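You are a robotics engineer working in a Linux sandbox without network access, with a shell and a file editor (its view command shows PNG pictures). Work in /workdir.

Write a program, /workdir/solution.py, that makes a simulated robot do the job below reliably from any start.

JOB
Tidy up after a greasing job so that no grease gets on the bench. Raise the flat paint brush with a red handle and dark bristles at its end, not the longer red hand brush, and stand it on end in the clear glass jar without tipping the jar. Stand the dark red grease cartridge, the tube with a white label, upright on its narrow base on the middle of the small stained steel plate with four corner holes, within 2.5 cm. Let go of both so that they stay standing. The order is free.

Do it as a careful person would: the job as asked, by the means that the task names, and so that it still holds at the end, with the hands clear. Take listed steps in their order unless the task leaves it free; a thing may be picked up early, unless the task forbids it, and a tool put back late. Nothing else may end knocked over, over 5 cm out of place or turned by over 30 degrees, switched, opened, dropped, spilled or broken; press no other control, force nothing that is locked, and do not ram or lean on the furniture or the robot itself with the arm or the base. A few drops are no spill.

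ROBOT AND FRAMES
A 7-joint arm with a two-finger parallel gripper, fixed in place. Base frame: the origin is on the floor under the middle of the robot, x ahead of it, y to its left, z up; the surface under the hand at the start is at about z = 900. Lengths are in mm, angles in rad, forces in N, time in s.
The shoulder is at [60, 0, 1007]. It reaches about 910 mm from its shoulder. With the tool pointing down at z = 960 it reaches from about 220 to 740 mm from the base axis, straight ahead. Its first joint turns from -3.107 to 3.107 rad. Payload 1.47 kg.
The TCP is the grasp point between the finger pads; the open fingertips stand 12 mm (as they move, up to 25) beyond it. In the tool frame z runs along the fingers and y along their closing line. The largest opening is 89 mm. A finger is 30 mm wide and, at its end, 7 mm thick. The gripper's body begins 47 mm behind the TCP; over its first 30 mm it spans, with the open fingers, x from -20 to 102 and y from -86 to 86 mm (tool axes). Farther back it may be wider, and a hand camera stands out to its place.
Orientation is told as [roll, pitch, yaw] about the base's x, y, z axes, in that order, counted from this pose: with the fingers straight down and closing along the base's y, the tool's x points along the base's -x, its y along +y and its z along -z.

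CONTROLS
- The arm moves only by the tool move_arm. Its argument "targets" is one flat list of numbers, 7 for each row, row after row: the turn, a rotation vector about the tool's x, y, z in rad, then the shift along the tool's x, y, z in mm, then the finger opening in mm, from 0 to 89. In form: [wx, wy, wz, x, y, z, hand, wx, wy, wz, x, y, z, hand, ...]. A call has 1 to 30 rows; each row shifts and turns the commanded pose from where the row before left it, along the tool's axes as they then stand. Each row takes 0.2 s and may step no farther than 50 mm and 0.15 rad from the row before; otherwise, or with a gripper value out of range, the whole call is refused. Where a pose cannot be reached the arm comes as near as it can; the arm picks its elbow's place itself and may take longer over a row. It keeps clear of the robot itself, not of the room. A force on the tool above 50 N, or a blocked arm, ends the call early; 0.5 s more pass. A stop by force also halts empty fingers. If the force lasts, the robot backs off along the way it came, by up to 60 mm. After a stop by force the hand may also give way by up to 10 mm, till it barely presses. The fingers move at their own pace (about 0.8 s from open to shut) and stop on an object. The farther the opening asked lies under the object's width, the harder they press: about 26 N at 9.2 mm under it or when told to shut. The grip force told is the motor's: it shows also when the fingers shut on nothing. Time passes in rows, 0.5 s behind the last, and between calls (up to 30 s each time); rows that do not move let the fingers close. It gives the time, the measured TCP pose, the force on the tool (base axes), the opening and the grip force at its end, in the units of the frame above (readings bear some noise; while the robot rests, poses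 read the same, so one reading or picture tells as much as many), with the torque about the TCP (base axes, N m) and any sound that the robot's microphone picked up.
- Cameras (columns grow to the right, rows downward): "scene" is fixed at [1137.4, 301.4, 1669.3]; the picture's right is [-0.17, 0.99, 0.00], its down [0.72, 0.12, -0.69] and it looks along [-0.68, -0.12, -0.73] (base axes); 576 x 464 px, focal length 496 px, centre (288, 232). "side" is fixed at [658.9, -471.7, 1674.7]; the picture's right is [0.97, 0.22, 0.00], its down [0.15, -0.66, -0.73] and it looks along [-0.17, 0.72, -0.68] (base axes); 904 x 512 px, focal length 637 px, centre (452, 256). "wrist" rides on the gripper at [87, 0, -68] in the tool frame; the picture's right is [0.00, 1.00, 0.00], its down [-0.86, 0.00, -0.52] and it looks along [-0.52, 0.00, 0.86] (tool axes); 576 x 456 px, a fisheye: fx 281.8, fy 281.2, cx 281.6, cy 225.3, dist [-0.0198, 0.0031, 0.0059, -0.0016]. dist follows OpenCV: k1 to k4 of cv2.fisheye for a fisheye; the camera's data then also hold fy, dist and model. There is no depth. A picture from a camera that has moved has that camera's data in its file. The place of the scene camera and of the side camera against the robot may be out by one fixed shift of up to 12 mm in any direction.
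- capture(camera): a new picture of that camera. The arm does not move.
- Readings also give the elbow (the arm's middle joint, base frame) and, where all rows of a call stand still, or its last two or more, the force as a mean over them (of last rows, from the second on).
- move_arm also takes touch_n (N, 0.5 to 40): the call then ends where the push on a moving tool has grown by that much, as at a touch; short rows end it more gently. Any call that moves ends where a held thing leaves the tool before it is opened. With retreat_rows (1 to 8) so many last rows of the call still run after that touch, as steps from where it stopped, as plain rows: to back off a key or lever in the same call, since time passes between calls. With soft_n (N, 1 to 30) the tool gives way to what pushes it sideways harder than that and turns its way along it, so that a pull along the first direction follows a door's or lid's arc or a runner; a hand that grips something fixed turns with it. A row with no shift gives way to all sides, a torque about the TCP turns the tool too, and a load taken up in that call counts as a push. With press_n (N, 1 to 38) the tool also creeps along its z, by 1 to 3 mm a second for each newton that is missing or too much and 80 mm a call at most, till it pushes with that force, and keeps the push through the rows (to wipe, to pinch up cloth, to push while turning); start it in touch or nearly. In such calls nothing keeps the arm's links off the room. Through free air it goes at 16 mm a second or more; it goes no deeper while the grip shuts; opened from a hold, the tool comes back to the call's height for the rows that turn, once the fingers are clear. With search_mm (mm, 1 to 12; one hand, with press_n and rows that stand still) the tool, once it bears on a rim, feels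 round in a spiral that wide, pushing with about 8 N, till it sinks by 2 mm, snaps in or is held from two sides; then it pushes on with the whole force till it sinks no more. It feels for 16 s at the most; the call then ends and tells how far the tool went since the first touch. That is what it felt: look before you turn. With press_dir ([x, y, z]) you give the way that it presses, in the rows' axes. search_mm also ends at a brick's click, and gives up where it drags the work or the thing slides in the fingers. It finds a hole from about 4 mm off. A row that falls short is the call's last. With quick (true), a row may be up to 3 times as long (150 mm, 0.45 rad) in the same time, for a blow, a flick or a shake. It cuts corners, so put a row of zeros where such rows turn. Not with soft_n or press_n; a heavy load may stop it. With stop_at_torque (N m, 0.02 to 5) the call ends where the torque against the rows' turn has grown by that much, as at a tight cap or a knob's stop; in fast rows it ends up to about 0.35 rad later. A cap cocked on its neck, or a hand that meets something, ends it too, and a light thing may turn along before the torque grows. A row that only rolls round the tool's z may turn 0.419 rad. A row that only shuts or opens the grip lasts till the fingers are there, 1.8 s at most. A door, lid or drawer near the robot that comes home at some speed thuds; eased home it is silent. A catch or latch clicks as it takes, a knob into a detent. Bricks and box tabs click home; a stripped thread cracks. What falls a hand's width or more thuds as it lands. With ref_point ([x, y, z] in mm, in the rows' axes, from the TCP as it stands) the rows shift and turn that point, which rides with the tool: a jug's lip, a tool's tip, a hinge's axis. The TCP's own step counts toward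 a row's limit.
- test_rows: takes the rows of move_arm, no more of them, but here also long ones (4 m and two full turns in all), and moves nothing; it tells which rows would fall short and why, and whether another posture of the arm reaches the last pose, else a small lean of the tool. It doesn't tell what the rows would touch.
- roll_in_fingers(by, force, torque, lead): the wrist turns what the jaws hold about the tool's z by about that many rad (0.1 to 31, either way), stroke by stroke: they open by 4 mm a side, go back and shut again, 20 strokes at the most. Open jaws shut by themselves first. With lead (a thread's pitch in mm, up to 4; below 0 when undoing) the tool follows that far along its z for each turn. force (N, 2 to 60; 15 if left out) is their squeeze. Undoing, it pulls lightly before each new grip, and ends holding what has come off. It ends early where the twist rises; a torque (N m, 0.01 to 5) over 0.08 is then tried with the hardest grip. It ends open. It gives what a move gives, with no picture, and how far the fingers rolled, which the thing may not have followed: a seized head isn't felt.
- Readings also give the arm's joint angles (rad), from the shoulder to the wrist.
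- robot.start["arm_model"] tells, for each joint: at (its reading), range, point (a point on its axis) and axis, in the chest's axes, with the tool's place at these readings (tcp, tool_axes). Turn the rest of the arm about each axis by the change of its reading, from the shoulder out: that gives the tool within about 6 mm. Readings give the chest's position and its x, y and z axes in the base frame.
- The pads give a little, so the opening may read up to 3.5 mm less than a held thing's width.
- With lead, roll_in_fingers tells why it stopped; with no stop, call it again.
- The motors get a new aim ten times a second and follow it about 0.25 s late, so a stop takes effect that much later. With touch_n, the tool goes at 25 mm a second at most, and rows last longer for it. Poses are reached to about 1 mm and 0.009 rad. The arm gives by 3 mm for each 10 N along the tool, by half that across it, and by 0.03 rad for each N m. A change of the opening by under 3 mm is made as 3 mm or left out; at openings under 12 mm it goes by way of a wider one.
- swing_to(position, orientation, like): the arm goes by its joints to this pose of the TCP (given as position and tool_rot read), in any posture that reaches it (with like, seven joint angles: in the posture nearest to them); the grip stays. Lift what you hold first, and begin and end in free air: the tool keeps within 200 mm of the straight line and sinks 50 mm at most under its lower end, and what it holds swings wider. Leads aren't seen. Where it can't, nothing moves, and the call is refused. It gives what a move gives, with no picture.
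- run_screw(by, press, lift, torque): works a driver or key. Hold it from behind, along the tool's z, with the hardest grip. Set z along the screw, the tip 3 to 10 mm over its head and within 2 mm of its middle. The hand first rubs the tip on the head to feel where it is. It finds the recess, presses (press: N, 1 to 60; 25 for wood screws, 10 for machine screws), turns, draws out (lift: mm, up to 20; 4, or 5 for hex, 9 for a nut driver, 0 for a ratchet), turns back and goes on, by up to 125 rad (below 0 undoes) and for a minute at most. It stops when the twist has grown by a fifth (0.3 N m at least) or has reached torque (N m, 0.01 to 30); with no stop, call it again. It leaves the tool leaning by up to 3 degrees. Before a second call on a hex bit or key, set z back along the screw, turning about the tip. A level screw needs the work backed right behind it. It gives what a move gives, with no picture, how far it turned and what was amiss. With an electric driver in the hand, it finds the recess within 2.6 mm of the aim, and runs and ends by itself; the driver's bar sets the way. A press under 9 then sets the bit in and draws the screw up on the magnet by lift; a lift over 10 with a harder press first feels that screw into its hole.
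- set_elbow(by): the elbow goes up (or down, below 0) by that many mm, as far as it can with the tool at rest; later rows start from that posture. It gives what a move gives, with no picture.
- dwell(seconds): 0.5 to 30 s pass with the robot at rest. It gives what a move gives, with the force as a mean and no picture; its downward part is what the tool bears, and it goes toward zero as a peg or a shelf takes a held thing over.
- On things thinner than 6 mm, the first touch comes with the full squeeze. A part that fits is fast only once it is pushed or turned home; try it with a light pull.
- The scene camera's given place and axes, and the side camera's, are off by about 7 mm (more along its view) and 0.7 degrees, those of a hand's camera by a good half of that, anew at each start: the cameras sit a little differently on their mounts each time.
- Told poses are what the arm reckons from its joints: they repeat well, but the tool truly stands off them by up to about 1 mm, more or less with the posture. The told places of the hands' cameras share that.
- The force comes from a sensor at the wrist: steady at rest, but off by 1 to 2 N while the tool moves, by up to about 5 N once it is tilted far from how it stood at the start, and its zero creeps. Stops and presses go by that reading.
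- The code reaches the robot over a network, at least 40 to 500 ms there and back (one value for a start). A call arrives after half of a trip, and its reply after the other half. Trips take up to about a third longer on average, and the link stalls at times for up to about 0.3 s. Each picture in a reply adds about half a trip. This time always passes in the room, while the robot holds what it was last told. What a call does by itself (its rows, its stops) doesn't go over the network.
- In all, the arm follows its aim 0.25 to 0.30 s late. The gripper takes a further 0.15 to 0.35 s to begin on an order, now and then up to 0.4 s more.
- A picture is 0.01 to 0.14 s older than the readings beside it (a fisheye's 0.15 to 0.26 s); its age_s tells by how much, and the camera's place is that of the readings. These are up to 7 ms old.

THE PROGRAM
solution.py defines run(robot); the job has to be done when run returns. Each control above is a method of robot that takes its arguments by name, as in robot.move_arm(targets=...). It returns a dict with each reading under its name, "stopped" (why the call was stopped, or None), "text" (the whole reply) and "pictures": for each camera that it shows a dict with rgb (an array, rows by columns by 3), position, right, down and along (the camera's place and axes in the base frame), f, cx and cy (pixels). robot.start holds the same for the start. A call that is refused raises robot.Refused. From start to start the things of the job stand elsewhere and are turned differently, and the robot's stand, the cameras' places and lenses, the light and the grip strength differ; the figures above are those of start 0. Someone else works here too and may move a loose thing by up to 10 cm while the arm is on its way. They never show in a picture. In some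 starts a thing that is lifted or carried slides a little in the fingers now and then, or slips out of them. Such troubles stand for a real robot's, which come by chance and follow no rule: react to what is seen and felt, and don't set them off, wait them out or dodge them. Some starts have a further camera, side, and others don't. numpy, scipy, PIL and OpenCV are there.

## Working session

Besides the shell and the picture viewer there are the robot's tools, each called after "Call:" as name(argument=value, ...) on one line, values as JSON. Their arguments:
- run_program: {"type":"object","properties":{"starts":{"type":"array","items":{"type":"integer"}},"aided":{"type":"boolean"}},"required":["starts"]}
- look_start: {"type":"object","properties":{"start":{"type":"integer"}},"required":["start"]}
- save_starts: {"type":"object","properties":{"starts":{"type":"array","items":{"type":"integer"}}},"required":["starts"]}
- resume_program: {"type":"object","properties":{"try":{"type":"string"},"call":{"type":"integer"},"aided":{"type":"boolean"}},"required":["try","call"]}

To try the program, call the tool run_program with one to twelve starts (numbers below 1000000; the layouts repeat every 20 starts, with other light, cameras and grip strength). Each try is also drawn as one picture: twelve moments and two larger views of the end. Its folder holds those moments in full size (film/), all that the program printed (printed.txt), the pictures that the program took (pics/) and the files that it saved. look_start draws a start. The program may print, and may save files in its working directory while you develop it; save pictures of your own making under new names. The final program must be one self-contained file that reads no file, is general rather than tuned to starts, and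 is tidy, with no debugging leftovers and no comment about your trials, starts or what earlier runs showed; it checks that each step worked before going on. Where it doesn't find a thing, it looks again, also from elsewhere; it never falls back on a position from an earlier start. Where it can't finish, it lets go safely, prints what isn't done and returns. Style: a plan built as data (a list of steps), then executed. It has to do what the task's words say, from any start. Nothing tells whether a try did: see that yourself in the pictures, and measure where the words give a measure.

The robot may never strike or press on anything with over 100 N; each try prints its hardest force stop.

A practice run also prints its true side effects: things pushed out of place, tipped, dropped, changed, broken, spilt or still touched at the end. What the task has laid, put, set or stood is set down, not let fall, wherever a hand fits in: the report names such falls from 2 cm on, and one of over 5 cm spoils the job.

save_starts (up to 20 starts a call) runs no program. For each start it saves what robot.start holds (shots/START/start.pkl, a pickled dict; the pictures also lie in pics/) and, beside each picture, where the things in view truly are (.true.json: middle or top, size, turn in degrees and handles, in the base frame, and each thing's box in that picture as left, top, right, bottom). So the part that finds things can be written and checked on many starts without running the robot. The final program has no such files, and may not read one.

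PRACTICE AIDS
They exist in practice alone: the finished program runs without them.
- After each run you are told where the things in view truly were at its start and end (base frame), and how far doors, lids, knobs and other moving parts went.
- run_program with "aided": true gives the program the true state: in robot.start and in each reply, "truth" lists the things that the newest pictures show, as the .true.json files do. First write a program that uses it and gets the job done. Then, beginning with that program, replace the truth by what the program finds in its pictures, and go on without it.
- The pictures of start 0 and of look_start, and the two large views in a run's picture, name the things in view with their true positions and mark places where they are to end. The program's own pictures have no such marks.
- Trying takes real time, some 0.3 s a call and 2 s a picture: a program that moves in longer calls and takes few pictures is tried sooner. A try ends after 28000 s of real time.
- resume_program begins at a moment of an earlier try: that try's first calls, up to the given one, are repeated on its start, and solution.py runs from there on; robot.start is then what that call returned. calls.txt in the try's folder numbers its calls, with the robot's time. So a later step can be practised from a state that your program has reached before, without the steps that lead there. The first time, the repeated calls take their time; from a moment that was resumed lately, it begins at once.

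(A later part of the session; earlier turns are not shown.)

View /workdir/view/a.png

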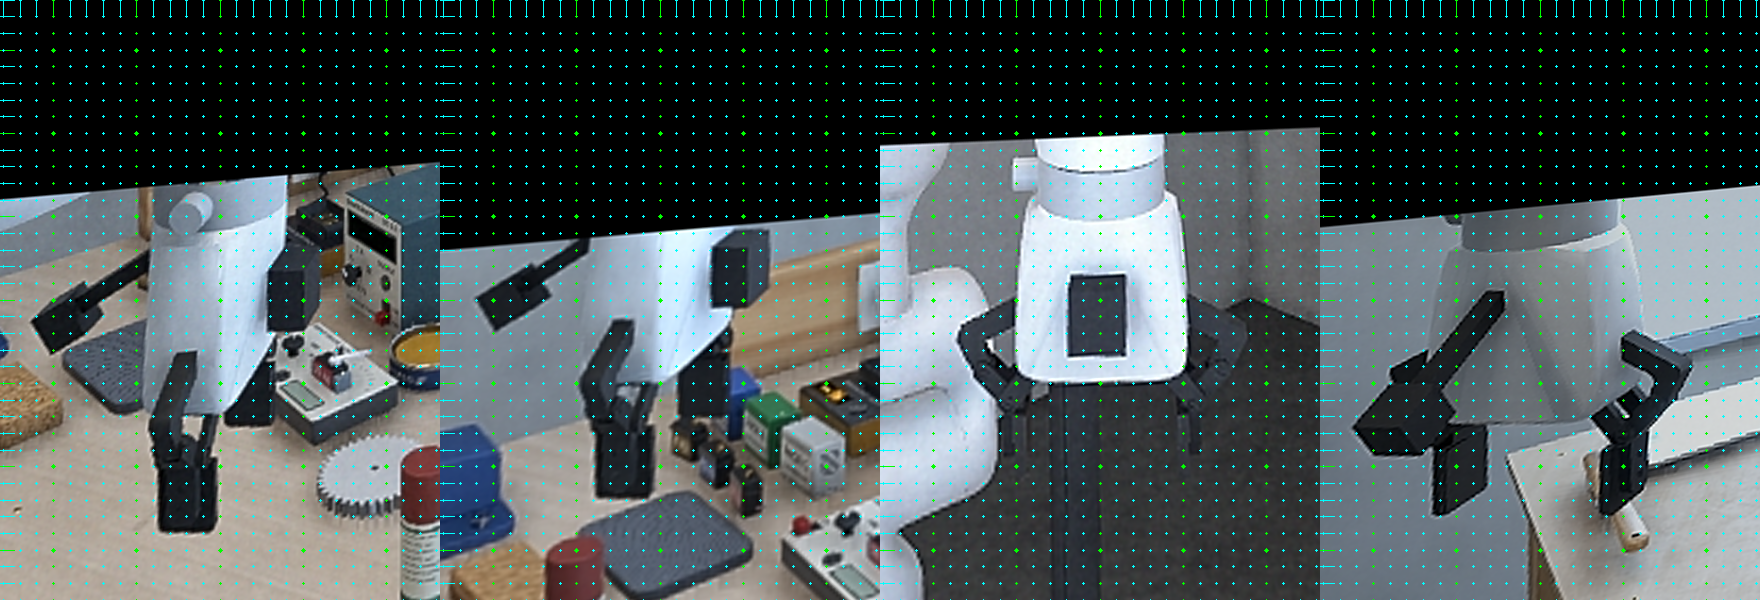

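View /workdir/runs/003_start8/film.png

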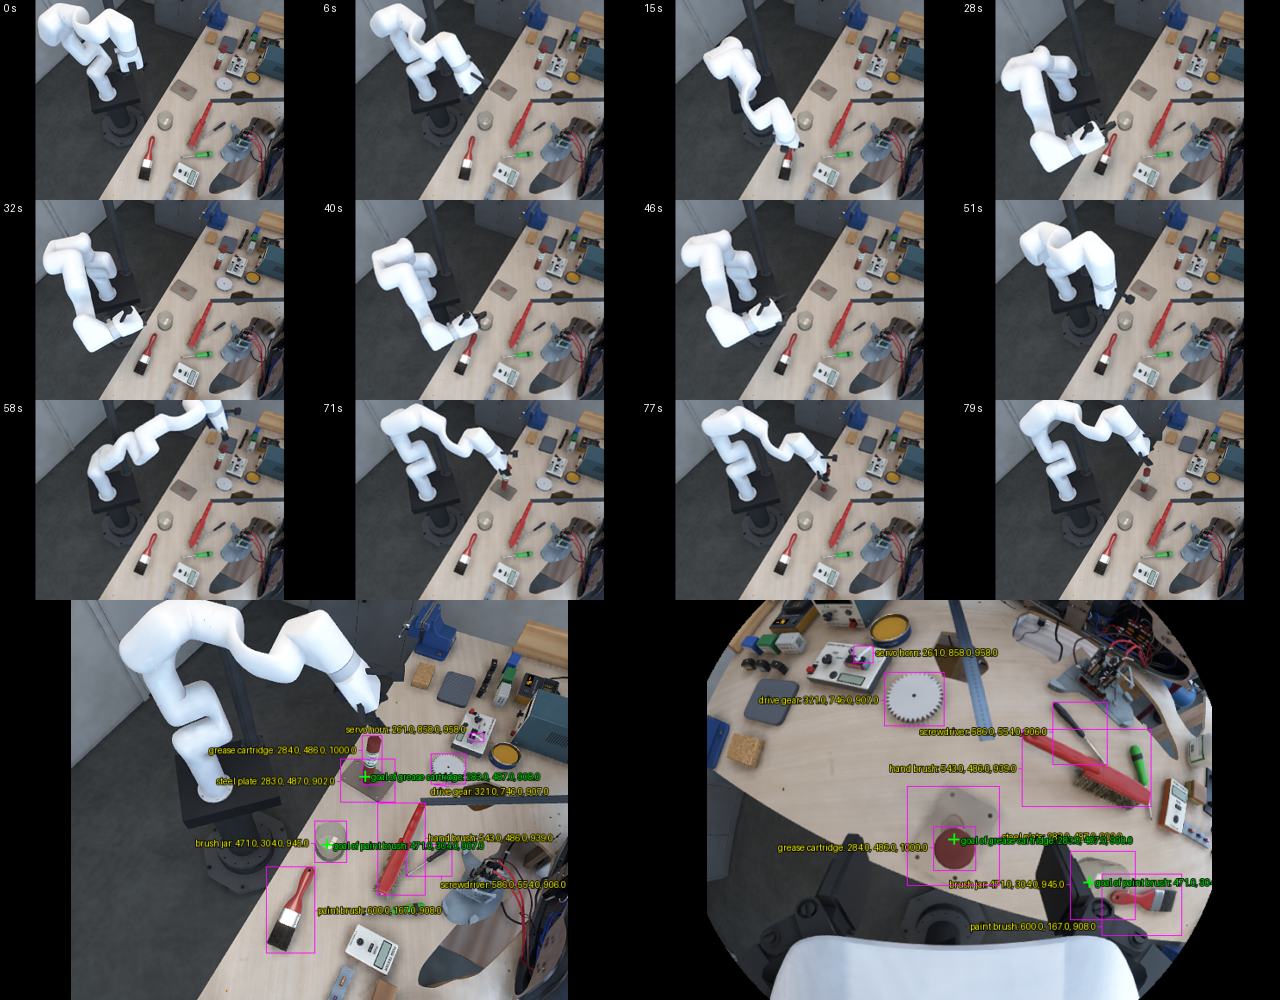

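```bash
cd /workdir; cat > solution.py <<'E'
import numpy as np, json
from scipy.spatial.transform import Rotation as Rot
UP=np.array([0,0,1.]); SH=np.array([60,0,1007.])
def rv(v): return Rot.from_rotvec(v).as_matrix()
def rot_of(rpy): return Rot.from_euler('xyz',rpy).as_matrix()@np.diag([-1.,1.,-1.])
def rpy_of(R): return Rot.from_matrix(R@np.diag([-1.,1.,-1.])).as_euler('xyz')
def wrap(a): return (a+np.pi)%(2*np.pi)-np.pi
def dirv(a): return np.array([np.cos(a),np.sin(a),0])
def az(p): return np.arctan2(p[1]-SH[1],p[0]-SH[0])
def att(spin,lean=(0,0,0)): return rv(np.cross(lean,UP))@rv(spin*UP)@np.diag([1.,-1,-1])
def split(R):
    z=R[:,2]; h=z*[1,1,0]; n=np.linalg.norm(h); lean=h/max(n,1e-9)*np.arctan2(n,-z[2])
    x=rv(-np.cross(lean,UP))@R[:,0]
    return np.arctan2(x[1],x[0]),lean
def stretch(p,R):
    d=p-247*R[:,2]-SH; a=d@R[:,2]
    return np.hypot(a,np.linalg.norm(d-a*R[:,2])-76)
def pull(p,R):
    p=np.array(p,float)
    while stretch(p,R)>636: p=p-2*dirv(az(p))
    return p
def reach_att(p,spin,t0=0):
    for t in np.arange(t0,1.2,.02):
        R=att(spin,t*dirv(az(p)))
        if stretch(p,R)<632: break
    return R
class Lost(Exception): pass
def run(robot):
    st={'r':robot.start,'gap':89}; T={}; LOG=[]
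    def note(r,tag):
        for o in r['truth']: T[o['name']]=o
        p=np.array(st['r']['position']); R=rot_of(st['r']['tool_rot'])
        s=f"{tag:10s} t={st['r']['t']} p={p} gap={st['r']['finger_gap']} gf={st['r']['gripper_force']} F={st['r']['ft_force']} q={np.round(st['r']['joint angles'],1)} {(r['stopped'] or '')[:50]}"
        s+=str({k:r[k] for k in r if 'reach' in k or 'sound' in k or 'hear' in k} or '')
        for n in ('paint brush','brush jar','grease cartridge','steel plate'):
            o=T[n]; key=(o['centre'],o['yaw'],o['tilt'])
            if st.get(n)!=key: s+=f"\n      {n}: {key} in hand {np.round(R.T@(np.array(o['centre'])-p),1)}"+(f" h {np.round(R.T@(np.array(o['handles'][0])-p),1)}" if 'handles' in o else '')
            st[n]=key
        print(s)
        if 'left the tool' in (r['stopped'] or ''): raise Lost
    def pose(): return np.array(st['r']['position']),rot_of(st['r']['tool_rot'])
    def go(tag,p1,R1=None,step=40,turn=.12,**k):
        p0,Ra=pose(); R1=Ra if R1 is None else R1; p1=pull(p1,R1)
        s0,l0=split(Ra); s1,l1=split(R1)
        g=az(p0)-st['r']['joint angles'][6]; s0=g+wrap(s0-g)
        s1=az(p1)+wrap(s1-az(p1))
        n=max(1,int(np.ceil(max(np.linalg.norm(p1-p0)/step,(abs(s1-s0)+np.linalg.norm(l1-l0))/turn))))
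        u=np.linspace(0,1,n+1); rows=[]; p,R=p0,Ra
        for a in u[1:]:
            Q=att(s0+a*(s1-s0),l0+a*(l1-l0)); q=pull(p0+a*(p1-p0),Q)
            rows.append([*Rot.from_matrix(R.T@Q).as_rotvec(),*(R.T@(q-p)),st['gap']]); p,R=q,Q
        while rows:
            st['r']=robot.move_arm(targets=[float(v) for row in rows[:30] for v in row],**k); rows=rows[30:]
            if st['r']['stopped']: break
        note(st['r'],tag)
    def swing(p,R):
        st['r']=robot.swing_to(position=list(map(float,pull(p,R))),orientation=list(map(float,rpy_of(R))),like=[float(az(p)),0,0,1.7,0,1.0,0]); note(st['r'],'swing')
    def grip(g):
        st['gap']=g; st['r']=robot.move_arm(targets=[0,0,0,0,0,0,g]); note(st['r'],f'grip{g}')
    def cap(tag,c='wrist'):
        r=robot.capture(camera=c)
        for o in r['truth']: T[o['name']]=o
        LOG.append(dict(tag=tag,cam=c,truth={n:T[n] for n in ('paint brush','brush jar','grease cartridge','steel plate')},seen=[o['name'] for o in r['truth']],position=st['r']['position'],tool_rot=st['r']['tool_rot'],gap=st['r']['finger_gap']))
        json.dump(LOG,open('log.json','w'))
    def C(n): return np.array(T[n]['centre'])
    def at(p,z): return np.array([p[0],p[1],z])
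    def look(n,z,sw=False):
        a=az(C(n)); R=att(a,.54*dirv(a))
        if sw: swing(at(C(n)-40*dirv(a),z),R)
        else: go('look',at(C(n)-40*dirv(a),z),R)
        cap('look '+n)
    def brush():
        st['gap']=60
        for k in range(4):
            b=dirv(np.radians(T['paint brush']['yaw'])); c=C('paint brush'); g=at(c-38*b,927); spin=np.arctan2(-b[1],-b[0])
            R=reach_att(at(g,935),spin)
            go('over',at(g,1010),reach_att(at(g,1010),spin)); cap('over brush')
            if np.linalg.norm(C('paint brush')-c)>4: continue
            go('down',at(g,945),R,step=15)
            go('touch',at(g,912),R,step=4,touch_n=3); cap('at brush')
            if np.linalg.norm(C('paint brush')-c)>4: go('up',at(g,1000)); continue
            break
        p,R=pose(); go('ease',p+3.5*UP,R)
        grip(0); cap('gripped brush')
        p,R=pose(); bh=R.T@b; nh=R.T@UP; tip=R.T@(C('paint brush')+110*b-p)
        go('lift',at(p,960),step=15); cap('lifted brush')
        j=C('brush jar'); h=az(j)+1.15
        m=p+(at(j,p[2])-p)*0.2
        go('rise',at(p,1030),step=20)
        go('turn',at(m,1040),att(h),step=25); cap('turned brush')
        Rp=np.column_stack([-UP,-dirv(h),np.cross(-UP,-dirv(h))])@np.column_stack([bh,nh,np.cross(bh,nh)]).T
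        j=C('brush jar')
        go('upend',at(j-130*dirv(h)-100*dirv(h+np.pi/2),1020)-Rp@tip,Rp,step=25); cap('beside jar')
        for k in range(3):
            j=C('brush jar'); go('above',at(j,1010)-Rp@tip,Rp,step=25); cap('above jar'); cap('above jar','scene'); cap('above jar','side')
            if np.linalg.norm(C('brush jar')-j)<3: break
        go('in',at(j,930)-Rp@tip,Rp,step=15)
        go('touch',at(j,895)-Rp@tip,Rp,step=3,touch_n=2); cap('in jar')
        grip(60); p,R=pose(); go('back',p-80*dirv(h),R,step=20); cap('back from jar')
        go('up',at(pose()[0],1220))
        st['gap']=89
    def cart():
        for k in range(3):
            c=C('grease cartridge'); R=reach_att(at(c,1130),az(c))
            go('over',at(c,1130),R); cap('over cart')
            if np.linalg.norm(C('grease cartridge')-c)>4: continue
            go('down',at(c,1060),R,step=20); cap('at cart')
            if np.linalg.norm(C('grease cartridge')-c)>4: go('up',at(c,1130)); continue
            break
        grip(0); cap('gripped cart')
        p,R=pose(); go('lift',at(p,1085),step=15); cap('lifted cart')
        for k in range(3):
            pl=C('steel plate'); R2=rv(UP*(az(pl)-az(c)))@R
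            go('carry',at(pl,1085),R2,step=25); cap('over plate')
            if np.linalg.norm(C('steel plate')-pl)<3: break
        go('touch',at(pl,1050),R2,step=3,touch_n=2); cap('on plate')
        grip(89); go('up',at(pl,1200),R2); cap('end')
    note(robot.start,'start')
    look('brush jar',1190,True)
    for k in range(3):
        try:
            look('paint brush',1110); brush(); break
        except Lost:
            print('LOST brush'); st['gap']=89; go('up',at(pose()[0],1150)); cap('lost brush','scene')
            if C('paint brush')[2]<890: break
    look('brush jar',1230,True); cap('brush in jar','scene')
    look('steel plate',1200); look('grease cartridge',1200)
    for k in range(3):
        try: cart(); break
        except Lost:
            print('LOST cart'); grip(89); go('up',at(pose()[0],1200)); look('grease cartridge',1200); cap('lost cart','scene'); print(T['grease cartridge'])
            if T['grease cartridge']['tilt']>10: break
    print('END',*[(n,T[n]['centre'],T[n]['tilt']) for n in ('paint brush','brush jar','grease cartridge','steel plate')])
E
```

```text
(no output)
```

Call:
run_program(starts=[8,0,1,6], aided=true)

```text
start 8: the program ran to its end; ended at 108 s after 67 calls; force stops 0; side effects: none; picture: runs/005_start8/film.png
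truly, at the start (base frame, mm): paint brush middle [622.0, 167.0, 908.0], turned -28.0 degrees; brush jar middle [471.0, 304.0, 945.0], turned -90.0 degrees; grease cartridge middle [180.0, 763.0, 995.0], turned 81.0 degrees; steel plate middle [283.0, 487.0, 902.0], turned 36.0 degrees; hand brush middle [543.0, 486.0, 939.0], turned -45.0 degrees
truly, at the end (base frame, mm): paint brush middle [479.0, 272.0, 998.0], turned 104.0 degrees; brush jar middle [471.0, 304.0, 945.0], turned -91.0 degrees; grease cartridge middle [283.0, 487.0, 1000.0], turned 65.0 degrees; steel plate middle [283.0, 487.0, 902.0], turned 36.0 degrees; hand brush middle [543.0, 486.0, 939.0], turned -45.0 degrees; drive gear middle [321.0, 746.0, 907.0], turned -45.0 degrees; screwdriver middle [586.0, 554.0, 906.0], turned -73.0 degrees; servo horn middle [261.0, 858.0, 958.0], turned to 22.0 degrees (shut -70.0, open 70.0)
truly, parts that move: test key slides from 0 (shut) to 2 (open) mm: -0 at the start, -0 to -0 on the way, -0 at the end; flux remover bottle trigger turns from 0 (shut) to 20 (open) degrees: -0 at the start, -0 to -0 on the way, -0 at the end; servo horn turns from -70 (shut) to 70 (open) degrees: 22 at the start, 22 to 22 on the way, 22 at the end; sweep key slides from 0 (shut) to 2 (open) mm: -0 at the start, -0 to -0 on the way, -0 at the end; servo dial turns from 0 (shut) to 120 (open) degrees: 0 at the start, 0 to 0 on the way, 0 at the end; servo tester switch slides from 0 (shut) to 10 (open) mm: 0 at the start, 0 to 0 on the way, 0 at the end; output key slides from 0 (shut) to 2 (open) mm: -0 at the start, -0 to -0 on the way, -0 at the end; supply switch slides from 0 (shut) to 10 (open) mm: -0 at the start, -0 to -0 on the way, -0 at the end
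in hand [-38.6  -0.1  17.1] h [25.4 -0.2 17.5]
grip60     t=70.8 p=[ 474.8  287.2 1052.8] gap=60.0 gf=0.1 F=[-0.4, -0.8, -0.3] q=[ 0.1  0.2  0.   2.1  1.5  1.7 -2.3] 
      paint brush: ([477.0, 275.0, 1008.0], 104.0, 110) in hand [-44.8  -0.4 -12.2] h [ 16.1  -0.1 -34. ]
      brush jar: ([471.0, 304.0, 945.0], -91.0, 0) in hand [-107.7    0.    17.6]
back       t=72.6 p=[ 492.3  209.  1052.4] gap=60.0 gf=0.1 F=[-0.3, -0.5, -0.3] q=[-0.   0.3 -0.1  2.   1.4  1.8 -2.3] 
      paint brush: ([479.0, 272.0, 998.0], 104.0, 123) in hand [-54.2   0.5  64.5] h [ 0.7  1.2 30.4]
up         t=75.0 p=[ 492.2  209.4 1219.7] gap=60.0 gf=0.0 F=[-0.6, -0.7, -0.2] q=[-0.1  0.1 -0.1  1.9  1.4  1.9 -1.9] 
swing      t=78.3 p=[ 439.   280.1 1229.5] gap=60.0 gf=0.1 F=[-0.3, -0.2, 0.2] q=[ 0.6 -0.4  0.   1.9  0.   1.1 -0. ] 
look       t=81.6 p=[ 267.   451.4 1199.7] gap=88.7 gf=0.1 F=[-0.4, -0.4, -0.3] q=[ 0.8 -0.3  0.3  1.9  0.1  1.  -0.1] 
look       t=85.2 p=[ 170.4  703.7 1202.6] gap=88.7 gf=0.0 F=[-0.4, -0.4, 0.0] q=[ 1.2  0.6  0.5  0.8 -0.3  1.3  0.1] 
over       t=87.4 p=[ 180.1  762.6 1128.3] gap=88.7 gf=0.0 F=[-0.4, 0.1, -0.6] q=[ 1.2  0.7  0.4  0.9 -0.4  1.   0.1] 
down       t=90.4 p=[ 179.5  763.5 1060.5] gap=88.7 gf=0.0 F=[-0.1, -0.2, 0.0] q=[ 1.1  0.7  0.4  1.2 -0.4  0.7  0.2] 
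grip0      t=93.1 p=[ 179.3  763.6 1060.7] gap=36.8 gf=28.0 F=[0.2, -0.6, 1.4] q=[ 1.1  0.7  0.4  1.2 -0.4  0.7  0.2] 
lift       t=95.6 p=[ 179.2  764.  1085.5] gap=36.8 gf=27.2 F=[-0.2, -0.5, -2.2] q=[ 1.2  0.7  0.4  1.1 -0.4  0.8  0.2] 
      grease cartridge: ([179.0, 764.0, 1020.0], 81.0, 0) in hand [-39.1  -0.   52.5]
carry      t=99.5 p=[ 283.6  486.3 1084.1] gap=36.8 gf=27.6 F=[-0.3, -0.6, -1.8] q=[ 0.8 -0.3  0.4  2.2  0.2  0.5 -0.1] 
      grease cartridge: ([284.0, 486.0, 1019.0], 65.0, 0) in hand [-39.2   0.6  52. ]
touch      t=102.7 p=[ 283.   487.6 1065.6] gap=36.8 gf=27.6 F=[0.2, -0.6, -0.4] q=[ 0.8 -0.2  0.4  2.3  0.2  0.5 -0.1] stopped in row 9: the force on the tool changed by
      grease cartridge: ([283.0, 487.0, 1000.0], 65.0, 0) in hand [-39.8   0.4  52.1]
grip89     t=105.9 p=[ 283.7  487.3 1065.4] gap=88.7 gf=0.1 F=[0.0, -0.6, 0.0] q=[ 0.8 -0.2  0.4  2.3  0.2  0.5 -0.1] 
up         t=107.7 p=[ 282.7  485.8 1199.9] gap=88.7 gf=0.1 F=[-0.3, -0.4, 0.1] q=[ 0.7 -0.3  0.3  1.9  0.2  0.9 -0.1] 
END ('paint brush', [479.0, 272.0, 998.0], 123) ('brush jar', [471.0, 304.0, 945.0], 0) ('grease cartridge', [283.0, 487.0, 1000.0], 0) ('steel plate', [283.0, 487.0, 902.0], 0)

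start 0: the program ran to its end; ended at 123 s after 82 calls; force stops 0; side effects: none; picture: runs/005_start0/film.png
truly, at the start (base frame, mm): paint brush middle [739.0, 15.0, 908.0], turned -107.0 degrees; brush jar middle [556.0, 231.0, 945.0], turned -72.0 degrees; grease cartridge middle [462.0, 446.0, 995.0], turned -124.0 degrees; steel plate middle [361.0, 357.0, 902.0], turned -148.0 degrees; hand brush middle [578.0, 451.0, 939.0], turned -45.0 degrees
truly, at the end (base frame, mm): paint brush middle [833.0, -5.0, 908.0], turned -114.0 degrees; brush jar middle [556.0, 231.0, 945.0], turned -72.0 degrees; grease cartridge middle [362.0, 356.0, 1000.0], turned -122.0 degrees; steel plate middle [361.0, 357.0, 902.0], turned -148.0 degrees; hand brush middle [578.0, 451.0, 939.0], turned -45.0 degrees; screwdriver middle [621.0, 518.0, 906.0], turned -73.0 degrees
truly, parts that move: test key slides from 0 (shut) to 2 (open) mm: -0 at the start, -0 to -0 on the way, -0 at the end; flux remover bottle trigger turns from 0 (shut) to 20 (open) degrees: -0 at the start, -0 to -0 on the way, -0 at the end; brass insert slides from 0 (shut) to 6 (open) mm: 0 at the start, 0 to 0 on the way, 0 at the end
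[-0.6 -0.2  0.5  2.3  1.9  1.4 -2.1] 
in         t=84.0 p=[ 545.   204.1 1081.1] gap=0.0 gf=21.5 F=[-0.1, -0.1, 0.2] q=[-0.6  0.   0.5  2.3  1.8  1.4 -2.4] 
touch      t=87.3 p=[ 545.8  203.  1046.1] gap=0.0 gf=20.9 F=[0.3, 0.0, 0.0] q=[-0.6  0.1  0.5  2.3  1.8  1.4 -2.5] 
grip60     t=89.5 p=[ 545.7  203.  1046.4] gap=59.6 gf=0.1 F=[0.3, 0.0, 0.0] q=[-0.6  0.1  0.5  2.3  1.8  1.4 -2.5] 
back       t=91.9 p=[ 546.6  124.  1045.7] gap=59.6 gf=0.1 F=[0.1, 0.3, -0.1] q=[-0.7  0.1  0.4  2.3  1.7  1.5 -2.4] 
up         t=94.1 p=[ 546.5  122.9 1220.2] gap=59.6 gf=0.1 F=[0.0, 0.0, -0.2] q=[-0.7 -0.2  0.4  2.2  1.7  1.6 -2. ] 
swing      t=97.7 p=[ 520.   215.1 1230. ] gap=59.6 gf=0.0 F=[0.6, 0.0, 0.2] q=[ 0.4 -0.2  0.   1.8  0.   1.1 -0. ] 
look       t=100.6 p=[ 335.4  325.6 1198.8] gap=88.4 gf=0.1 F=[0.5, -0.3, -0.5] q=[ 0.6 -0.5  0.2  2.1  0.1  1.1 -0.1] 
look       t=102.7 p=[ 435.1  416.8 1200.5] gap=88.4 gf=0.1 F=[0.4, 0.3, -0.2] q=[ 0.6 -0.1  0.2  1.7  0.   1.  -0. ] 
over       t=105.8 p=[ 461.5  444.9 1131.2] gap=88.4 gf=0.1 F=[0.3, 0.0, 0.1] q=[ 0.7  0.5  0.3  0.9 -0.1  1.7  0.1] 
down       t=108.6 p=[ 463.2  446.9 1058.8] gap=88.4 gf=0.1 F=[0.4, 0.2, 0.0] q=[ 0.6  0.4  0.3  1.2 -0.1  1.5  0.1] 
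grip0      t=111.5 p=[ 463.3  446.8 1059.2] gap=36.4 gf=25.1 F=[0.5, -0.1, 0.0] q=[ 0.6  0.4  0.3  1.2 -0.1  1.5  0.1] 
lift       t=113.1 p=[ 462.5  446.9 1084.5] gap=36.4 gf=25.9 F=[0.5, 0.1, -2.3] q=[ 0.7  0.5  0.3  1.1 -0.1  1.5  0.1] 
      grease cartridge: ([461.0, 446.0, 1020.0], -124.0, 0) in hand [-4.4 -0.3 64.4]
carry      t=115.5 p=[ 361.8  356.  1083.9] gap=36.4 gf=25.7 F=[0.6, 0.5, -1.8] q=[ 0.6 -0.1  0.3  1.8  0.   1.4 -0. ] 
      grease cartridge: ([361.0, 355.0, 1020.0], -122.0, 0) in hand [-3.7  0.3 63.8]
touch      t=118.6 p=[ 361.2  357.5 1064.5] gap=36.4 gf=25.6 F=[0.2, 0.0, -1.7] q=[ 0.6 -0.1  0.3  1.9  0.   1.3 -0. ] stopped in row 10: the force on the tool changed b
      grease cartridge: ([361.0, 356.0, 1000.0], -122.0, 0) in hand [-4.   0.7 64.4]
grip89     t=120.7 p=[ 361.5  357.  1064.4] gap=88.8 gf=0.1 F=[0.4, 0.1, 0.1] q=[ 0.6 -0.1  0.3  1.9  0.   1.3 -0. ] 
      grease cartridge: ([362.0, 356.0, 1000.0], -122.0, 0) in hand [-3.5  0.8 64.3]
up         t=122.5 p=[ 361.1  356.4 1199.6] gap=88.8 gf=0.0 F=[0.2, 0.2, 0.1] q=[ 0.6  0.   0.3  1.3 -0.   1.7  0. ] 
END ('paint brush', [833.0, -5.0, 908.0], 0) ('brush jar', [556.0, 231.0, 945.0], 0) ('grease cartridge', [362.0, 356.0, 1000.0], 0) ('steel plate', [361.0, 357.0, 902.0], 0)

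start 1: the program ran to its end; ended at 68 s after 52 calls; force stops 0; side effects: none; picture: runs/005_start1/film.png
truly, at the start (base frame, mm): paint brush middle [683.0, 115.0, 908.0], turned -176.0 degrees; brush jar middle [543.0, 211.0, 945.0], turned -10.0 degrees; grease cartridge middle [254.0, 465.0, 995.0], turned 160.0 degrees; steel plate middle [346.0, 388.0, 902.0], turned 37.0 degrees
truly, at the end (base frame, mm): paint brush middle [543.0, 179.0, 999.0], turned 90.0 degrees; brush jar middle [543.0, 211.0, 945.0], turned -10.0 degrees; grease cartridge middle [347.0, 389.0, 1000.0], turned 147.0 degrees; steel plate middle [346.0, 388.0, 902.0], turned 37.0 degrees; hand brush middle [614.0, 416.0, 939.0], turned -45.0 degrees; drive gear middle [392.0, 675.0, 907.0], turned -45.0 degrees; screwdriver middle [657.0, 483.0, 906.0], turned -73.0 degrees
truly, parts that move: test key slides from 0 (shut) to 2 (open) mm: -0 at the start, -0 to -0 on the way, -0 at the end; flux remover bottle trigger turns from 0 (shut) to 20 (open) degrees: -0 at the start, -0 to -0 on the way, -0 at the end; servo horn turns from -70 (shut) to 70 (open) degrees: 22 at the start, 22 to 22 on the way, 22 at the end; sweep key slides from 0 (shut) to 2 (open) mm: -0 at the start, -0 to -0 on the way, -0 at the end; servo dial turns from 0 (shut) to 120 (open) degrees: 0 at the start, 0 to 0 on the way, 0 at the end; servo tester switch slides from 0 (shut) to 10 (open) mm: 0 at the start, 0 to 0 on the way, 0 at the end
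014.0], 116.0, 90) in hand [-37.8   0.4  16.3] h [26.2  0.4 17.3]
grip60     t=39.0 p=[ 542.5  193.6 1051.7] gap=60.4 gf=0.1 F=[0.3, 0.1, -0.6] q=[-0.7  0.3  0.6  2.1  1.4  1.5 -2.3] 
      paint brush: ([543.0, 182.0, 1008.0], 90.0, 112) in hand [-43.7   0.6 -11.6] h [ 16.3   0.9 -34.6]
back       t=40.5 p=[ 541.8  114.2 1051.5] gap=60.4 gf=0.1 F=[0.7, 0.5, -0.2] q=[-0.8  0.3  0.5  2.   1.3  1.7 -2.3] 
      paint brush: ([543.0, 179.0, 999.0], 90.0, 122) in hand [-52.5   0.8  64.8] h [ 2.5  1.  30.8]
up         t=42.8 p=[ 542.   113.5 1220.4] gap=60.4 gf=0.0 F=[0.3, 0.3, -0.8] q=[-0.8  0.1  0.5  1.8  1.4  1.8 -1.9] 
swing      t=46.0 p=[ 506.9  194.9 1230.3] gap=60.4 gf=0.1 F=[0.1, 0.1, -0.2] q=[ 0.4 -0.3 -0.   1.8 -0.   1.1  0. ] 
look       t=48.8 p=[ 320.7  355.4 1199.9] gap=88.8 gf=0.0 F=[-0.2, 0.2, -0.5] q=[ 0.7 -0.5  0.2  2.1  0.2  1.  -0.1] 
look       t=50.8 p=[ 239.1  429.  1200.3] gap=88.8 gf=0.0 F=[0.0, 0.0, 0.2] q=[ 0.8 -0.4  0.3  2.   0.2  1.  -0.1] 
over       t=52.9 p=[ 254.4  464.3 1130.1] gap=88.8 gf=0.2 F=[-0.4, -0.2, 0.0] q=[ 0.8  0.1  0.4  1.4 -0.   1.6  0. ] 
down       t=54.7 p=[ 253.8  464.7 1060. ] gap=88.8 gf=0.0 F=[-0.2, -0.1, 0.0] q=[ 0.8  0.1  0.4  1.7 -0.   1.4  0. ] 
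grip0      t=57.8 p=[ 253.5  464.7 1059.7] gap=36.8 gf=27.1 F=[-0.1, -0.1, -0.1] q=[ 0.8  0.1  0.4  1.7 -0.   1.4  0. ] 
lift       t=59.3 p=[ 253.3  464.6 1084.1] gap=36.8 gf=27.8 F=[-0.3, -0.1, -2.2] q=[ 0.8  0.1  0.4  1.6 -0.   1.5  0. ] 
      grease cartridge: ([253.0, 465.0, 1020.0], 160.0, 0) in hand [ 0.8 -0.6 64.1]
carry      t=61.4 p=[ 346.5  388.  1085.9] gap=36.8 gf=27.2 F=[-0.2, 0.0, -1.9] q=[ 0.6  0.   0.3  1.7 -0.   1.4  0. ] 
      grease cartridge: ([347.0, 389.0, 1021.0], 147.0, 0) in hand [ 1.1 -0.2 64.9]
touch      t=64.2 p=[ 346.6  388.  1064.5] gap=36.8 gf=27.7 F=[0.0, -0.1, -2.1] q=[ 0.6  0.   0.3  1.7 -0.   1.4  0. ] stopped in row 9: the force on the tool changed by
      grease cartridge: ([347.0, 388.0, 1000.0], 147.0, 0) in hand [ 0.4  0.3 64.5]
grip89     t=66.3 p=[ 346.2  387.6 1064.5] gap=88.8 gf=0.0 F=[0.1, -0.1, 0.0] q=[ 0.6  0.   0.3  1.7 -0.   1.4  0. ] 
      grease cartridge: ([347.0, 389.0, 1000.0], 147.0, 0) in hand [ 1.9 -0.2 64.5]
up         t=67.9 p=[ 346.3  387.9 1199.5] gap=88.8 gf=0.0 F=[0.1, 0.1, -1.1] q=[ 0.6  0.1  0.3  1.2 -0.1  1.8  0. ] 
END ('paint brush', [543.0, 179.0, 999.0], 122) ('brush jar', [543.0, 211.0, 945.0], 0) ('grease cartridge', [347.0, 389.0, 1000.0], 0) ('steel plate', [346.0, 388.0, 902.0], 0)

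start 6: the program ran to its end; ended at 97 s after 58 calls; force stops 0; side effects: none; picture: runs/005_start6/film.png
truly, at the start (base frame, mm): paint brush middle [713.0, -53.0, 908.0], turned -90.0 degrees; brush jar middle [606.0, 93.0, 945.0], turned 88.0 degrees; grease cartridge middle [238.0, 446.0, 995.0], turned -172.0 degrees; steel plate middle [322.0, 266.0, 902.0], turned -167.0 degrees
truly, at the end (base frame, mm): paint brush middle [598.0, 61.0, 998.0], turned 76.0 degrees; brush jar middle [606.0, 93.0, 945.0], turned 88.0 degrees; grease cartridge middle [321.0, 267.0, 1000.0], turned 165.0 degrees; steel plate middle [322.0, 266.0, 902.0], turned -167.0 degrees; hand brush middle [543.0, 345.0, 939.0], turned -45.0 degrees; screwdriver middle [586.0, 412.0, 906.0], turned -73.0 degrees; drive gear middle [321.0, 605.0, 907.0], turned -45.0 degrees
truly, parts that move: test key slides from 0 (shut) to 2 (open) mm: -0 at the start, -0 to -0 on the way, -0 at the end; flux remover bottle trigger turns from 0 (shut) to 20 (open) degrees: -0 at the start, -0 to -0 on the way, -0 at the end; brass insert slides from 0 (shut) to 6 (open) mm: 0 at the start, 0 to 0 on the way, 0 at the end; servo horn turns from -70 (shut) to 70 (open) degrees: 22 at the start, 22 to 22 on the way, 22 at the end; sweep key slides from 0 (shut) to 2 (open) mm: -0 at the start, -0 to -0 on the way, -0 at the end; servo dial turns from 0 (shut) to 120 (open) degrees: 0 at the start, 0 to 0 on the way, 0 at the end; servo tester switch slides from 0 (shut) to 10 (open) mm: 0 at the start, 0 to 0 on the way, 0 at the end
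6.7 1051.1] gap=59.5 gf=0.1 F=[0.0, 0.1, 0.1] q=[-0.8  0.4  0.5  2.   1.4  1.5 -2.3] 
      paint brush: ([599.0, 64.0, 1008.0], 77.0, 110) in hand [-43.1  -0.6 -13.3] h [ 17.9  -0.1 -34.9]
back       t=58.9 p=[ 5.8220e+02 -6.0000e-01  1.0507e+03] gap=59.5 gf=0.1 F=[0.1, 0.1, 0.1] q=[-0.9  0.4  0.5  1.9  1.3  1.6 -2.3] 
      paint brush: ([598.0, 61.0, 998.0], 76.0, 123) in hand [-52.9  -0.1  63.4] h [ 2.2  0.4 28.7]
up         t=61.5 p=[ 5.8210e+02 -2.0000e-01  1.2209e+03] gap=59.5 gf=0.0 F=[-0.1, 0.1, 0.2] q=[-0.9  0.2  0.5  1.8  1.4  1.7 -1.9] 
swing      t=64.8 p=[ 566.5   86.3 1230.6] gap=59.5 gf=0.3 F=[0.2, 0.1, 0.8] q=[ 0.2 -0.2  0.   1.7  0.   1.1 -0. ] 
look       t=69.6 p=[ 295.1  238.5 1200.1] gap=88.4 gf=0.2 F=[0.2, 0.0, 0.1] q=[ 0.5 -0.9  0.2  2.2  0.2  1.2 -0.2] 
look       t=72.4 p=[ 222.4  410.1 1199. ] gap=88.4 gf=0.0 F=[0.8, -0.3, -0.3] q=[ 0.6 -0.5  0.4  2.   0.3  1.1 -0.2] 
over       t=75.2 p=[ 238.2  445.3 1129.8] gap=88.4 gf=0.0 F=[-0.3, 0.3, -0.2] q=[ 0.6  0.   0.6  1.5 -0.   1.6  0. ] 
down       t=77.7 p=[ 238.9  445.2 1058.5] gap=88.4 gf=0.0 F=[0.1, 0.5, 0.1] q=[ 0.6  0.   0.6  1.8 -0.   1.4  0. ] 
grip0      t=81.2 p=[ 239.   445.8 1059.5] gap=36.8 gf=27.0 F=[0.0, 0.0, 0.3] q=[ 0.6  0.   0.6  1.8 -0.   1.4  0. ] 
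      grease cartridge: ([239.0, 446.0, 995.0], -172.0, 0) in hand [ 0.1 -0.5 64.5]
lift       t=83.4 p=[ 239.   445.5 1085. ] gap=36.8 gf=27.7 F=[0.2, 0.1, -1.7] q=[ 0.6  0.   0.6  1.7 -0.   1.4  0. ] 
      grease cartridge: ([239.0, 446.0, 1020.0], -172.0, 0) in hand [ 0.3 -0.6 65. ]
carry      t=87.6 p=[ 321.8  266.7 1084.3] gap=36.8 gf=27.7 F=[0.1, 0.1, -1.7] q=[ 0.4 -0.4  0.3  2.1  0.1  1.4 -0.1] 
      grease cartridge: ([322.0, 267.0, 1020.0], 166.0, 1) in hand [ 0.5 -0.3 64.3]
touch      t=91.0 p=[ 321.9  266.6 1064.8] gap=36.8 gf=27.7 F=[0.2, 0.0, -1.5] q=[ 0.4 -0.4  0.3  2.1  0.1  1.4 -0.1] stopped in row 9: the force on the tool changed by
      grease cartridge: ([322.0, 267.0, 1000.0], 165.0, 1) in hand [ 0.5 -0.5 64.8]
grip89     t=93.8 p=[ 322.1  266.8 1064.9] gap=88.8 gf=0.1 F=[0.1, 0.1, 0.3] q=[ 0.4 -0.4  0.3  2.1  0.1  1.4 -0.1] 
      grease cartridge: ([321.0, 267.0, 1000.0], 165.0, 0) in hand [-0.5 -1.2 64.9]
up         t=95.6 p=[ 321.2  265.5 1200.1] gap=88.8 gf=0.0 F=[0.3, 0.1, 0.1] q=[ 0.4 -0.3  0.3  1.6  0.1  1.8 -0.1] 
END ('paint brush', [598.0, 61.0, 998.0], 123) ('brush jar', [606.0, 93.0, 945.0], 0) ('grease cartridge', [321.0, 267.0, 1000.0], 0) ('steel plate', [322.0, 266.0, 902.0], 0)
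```

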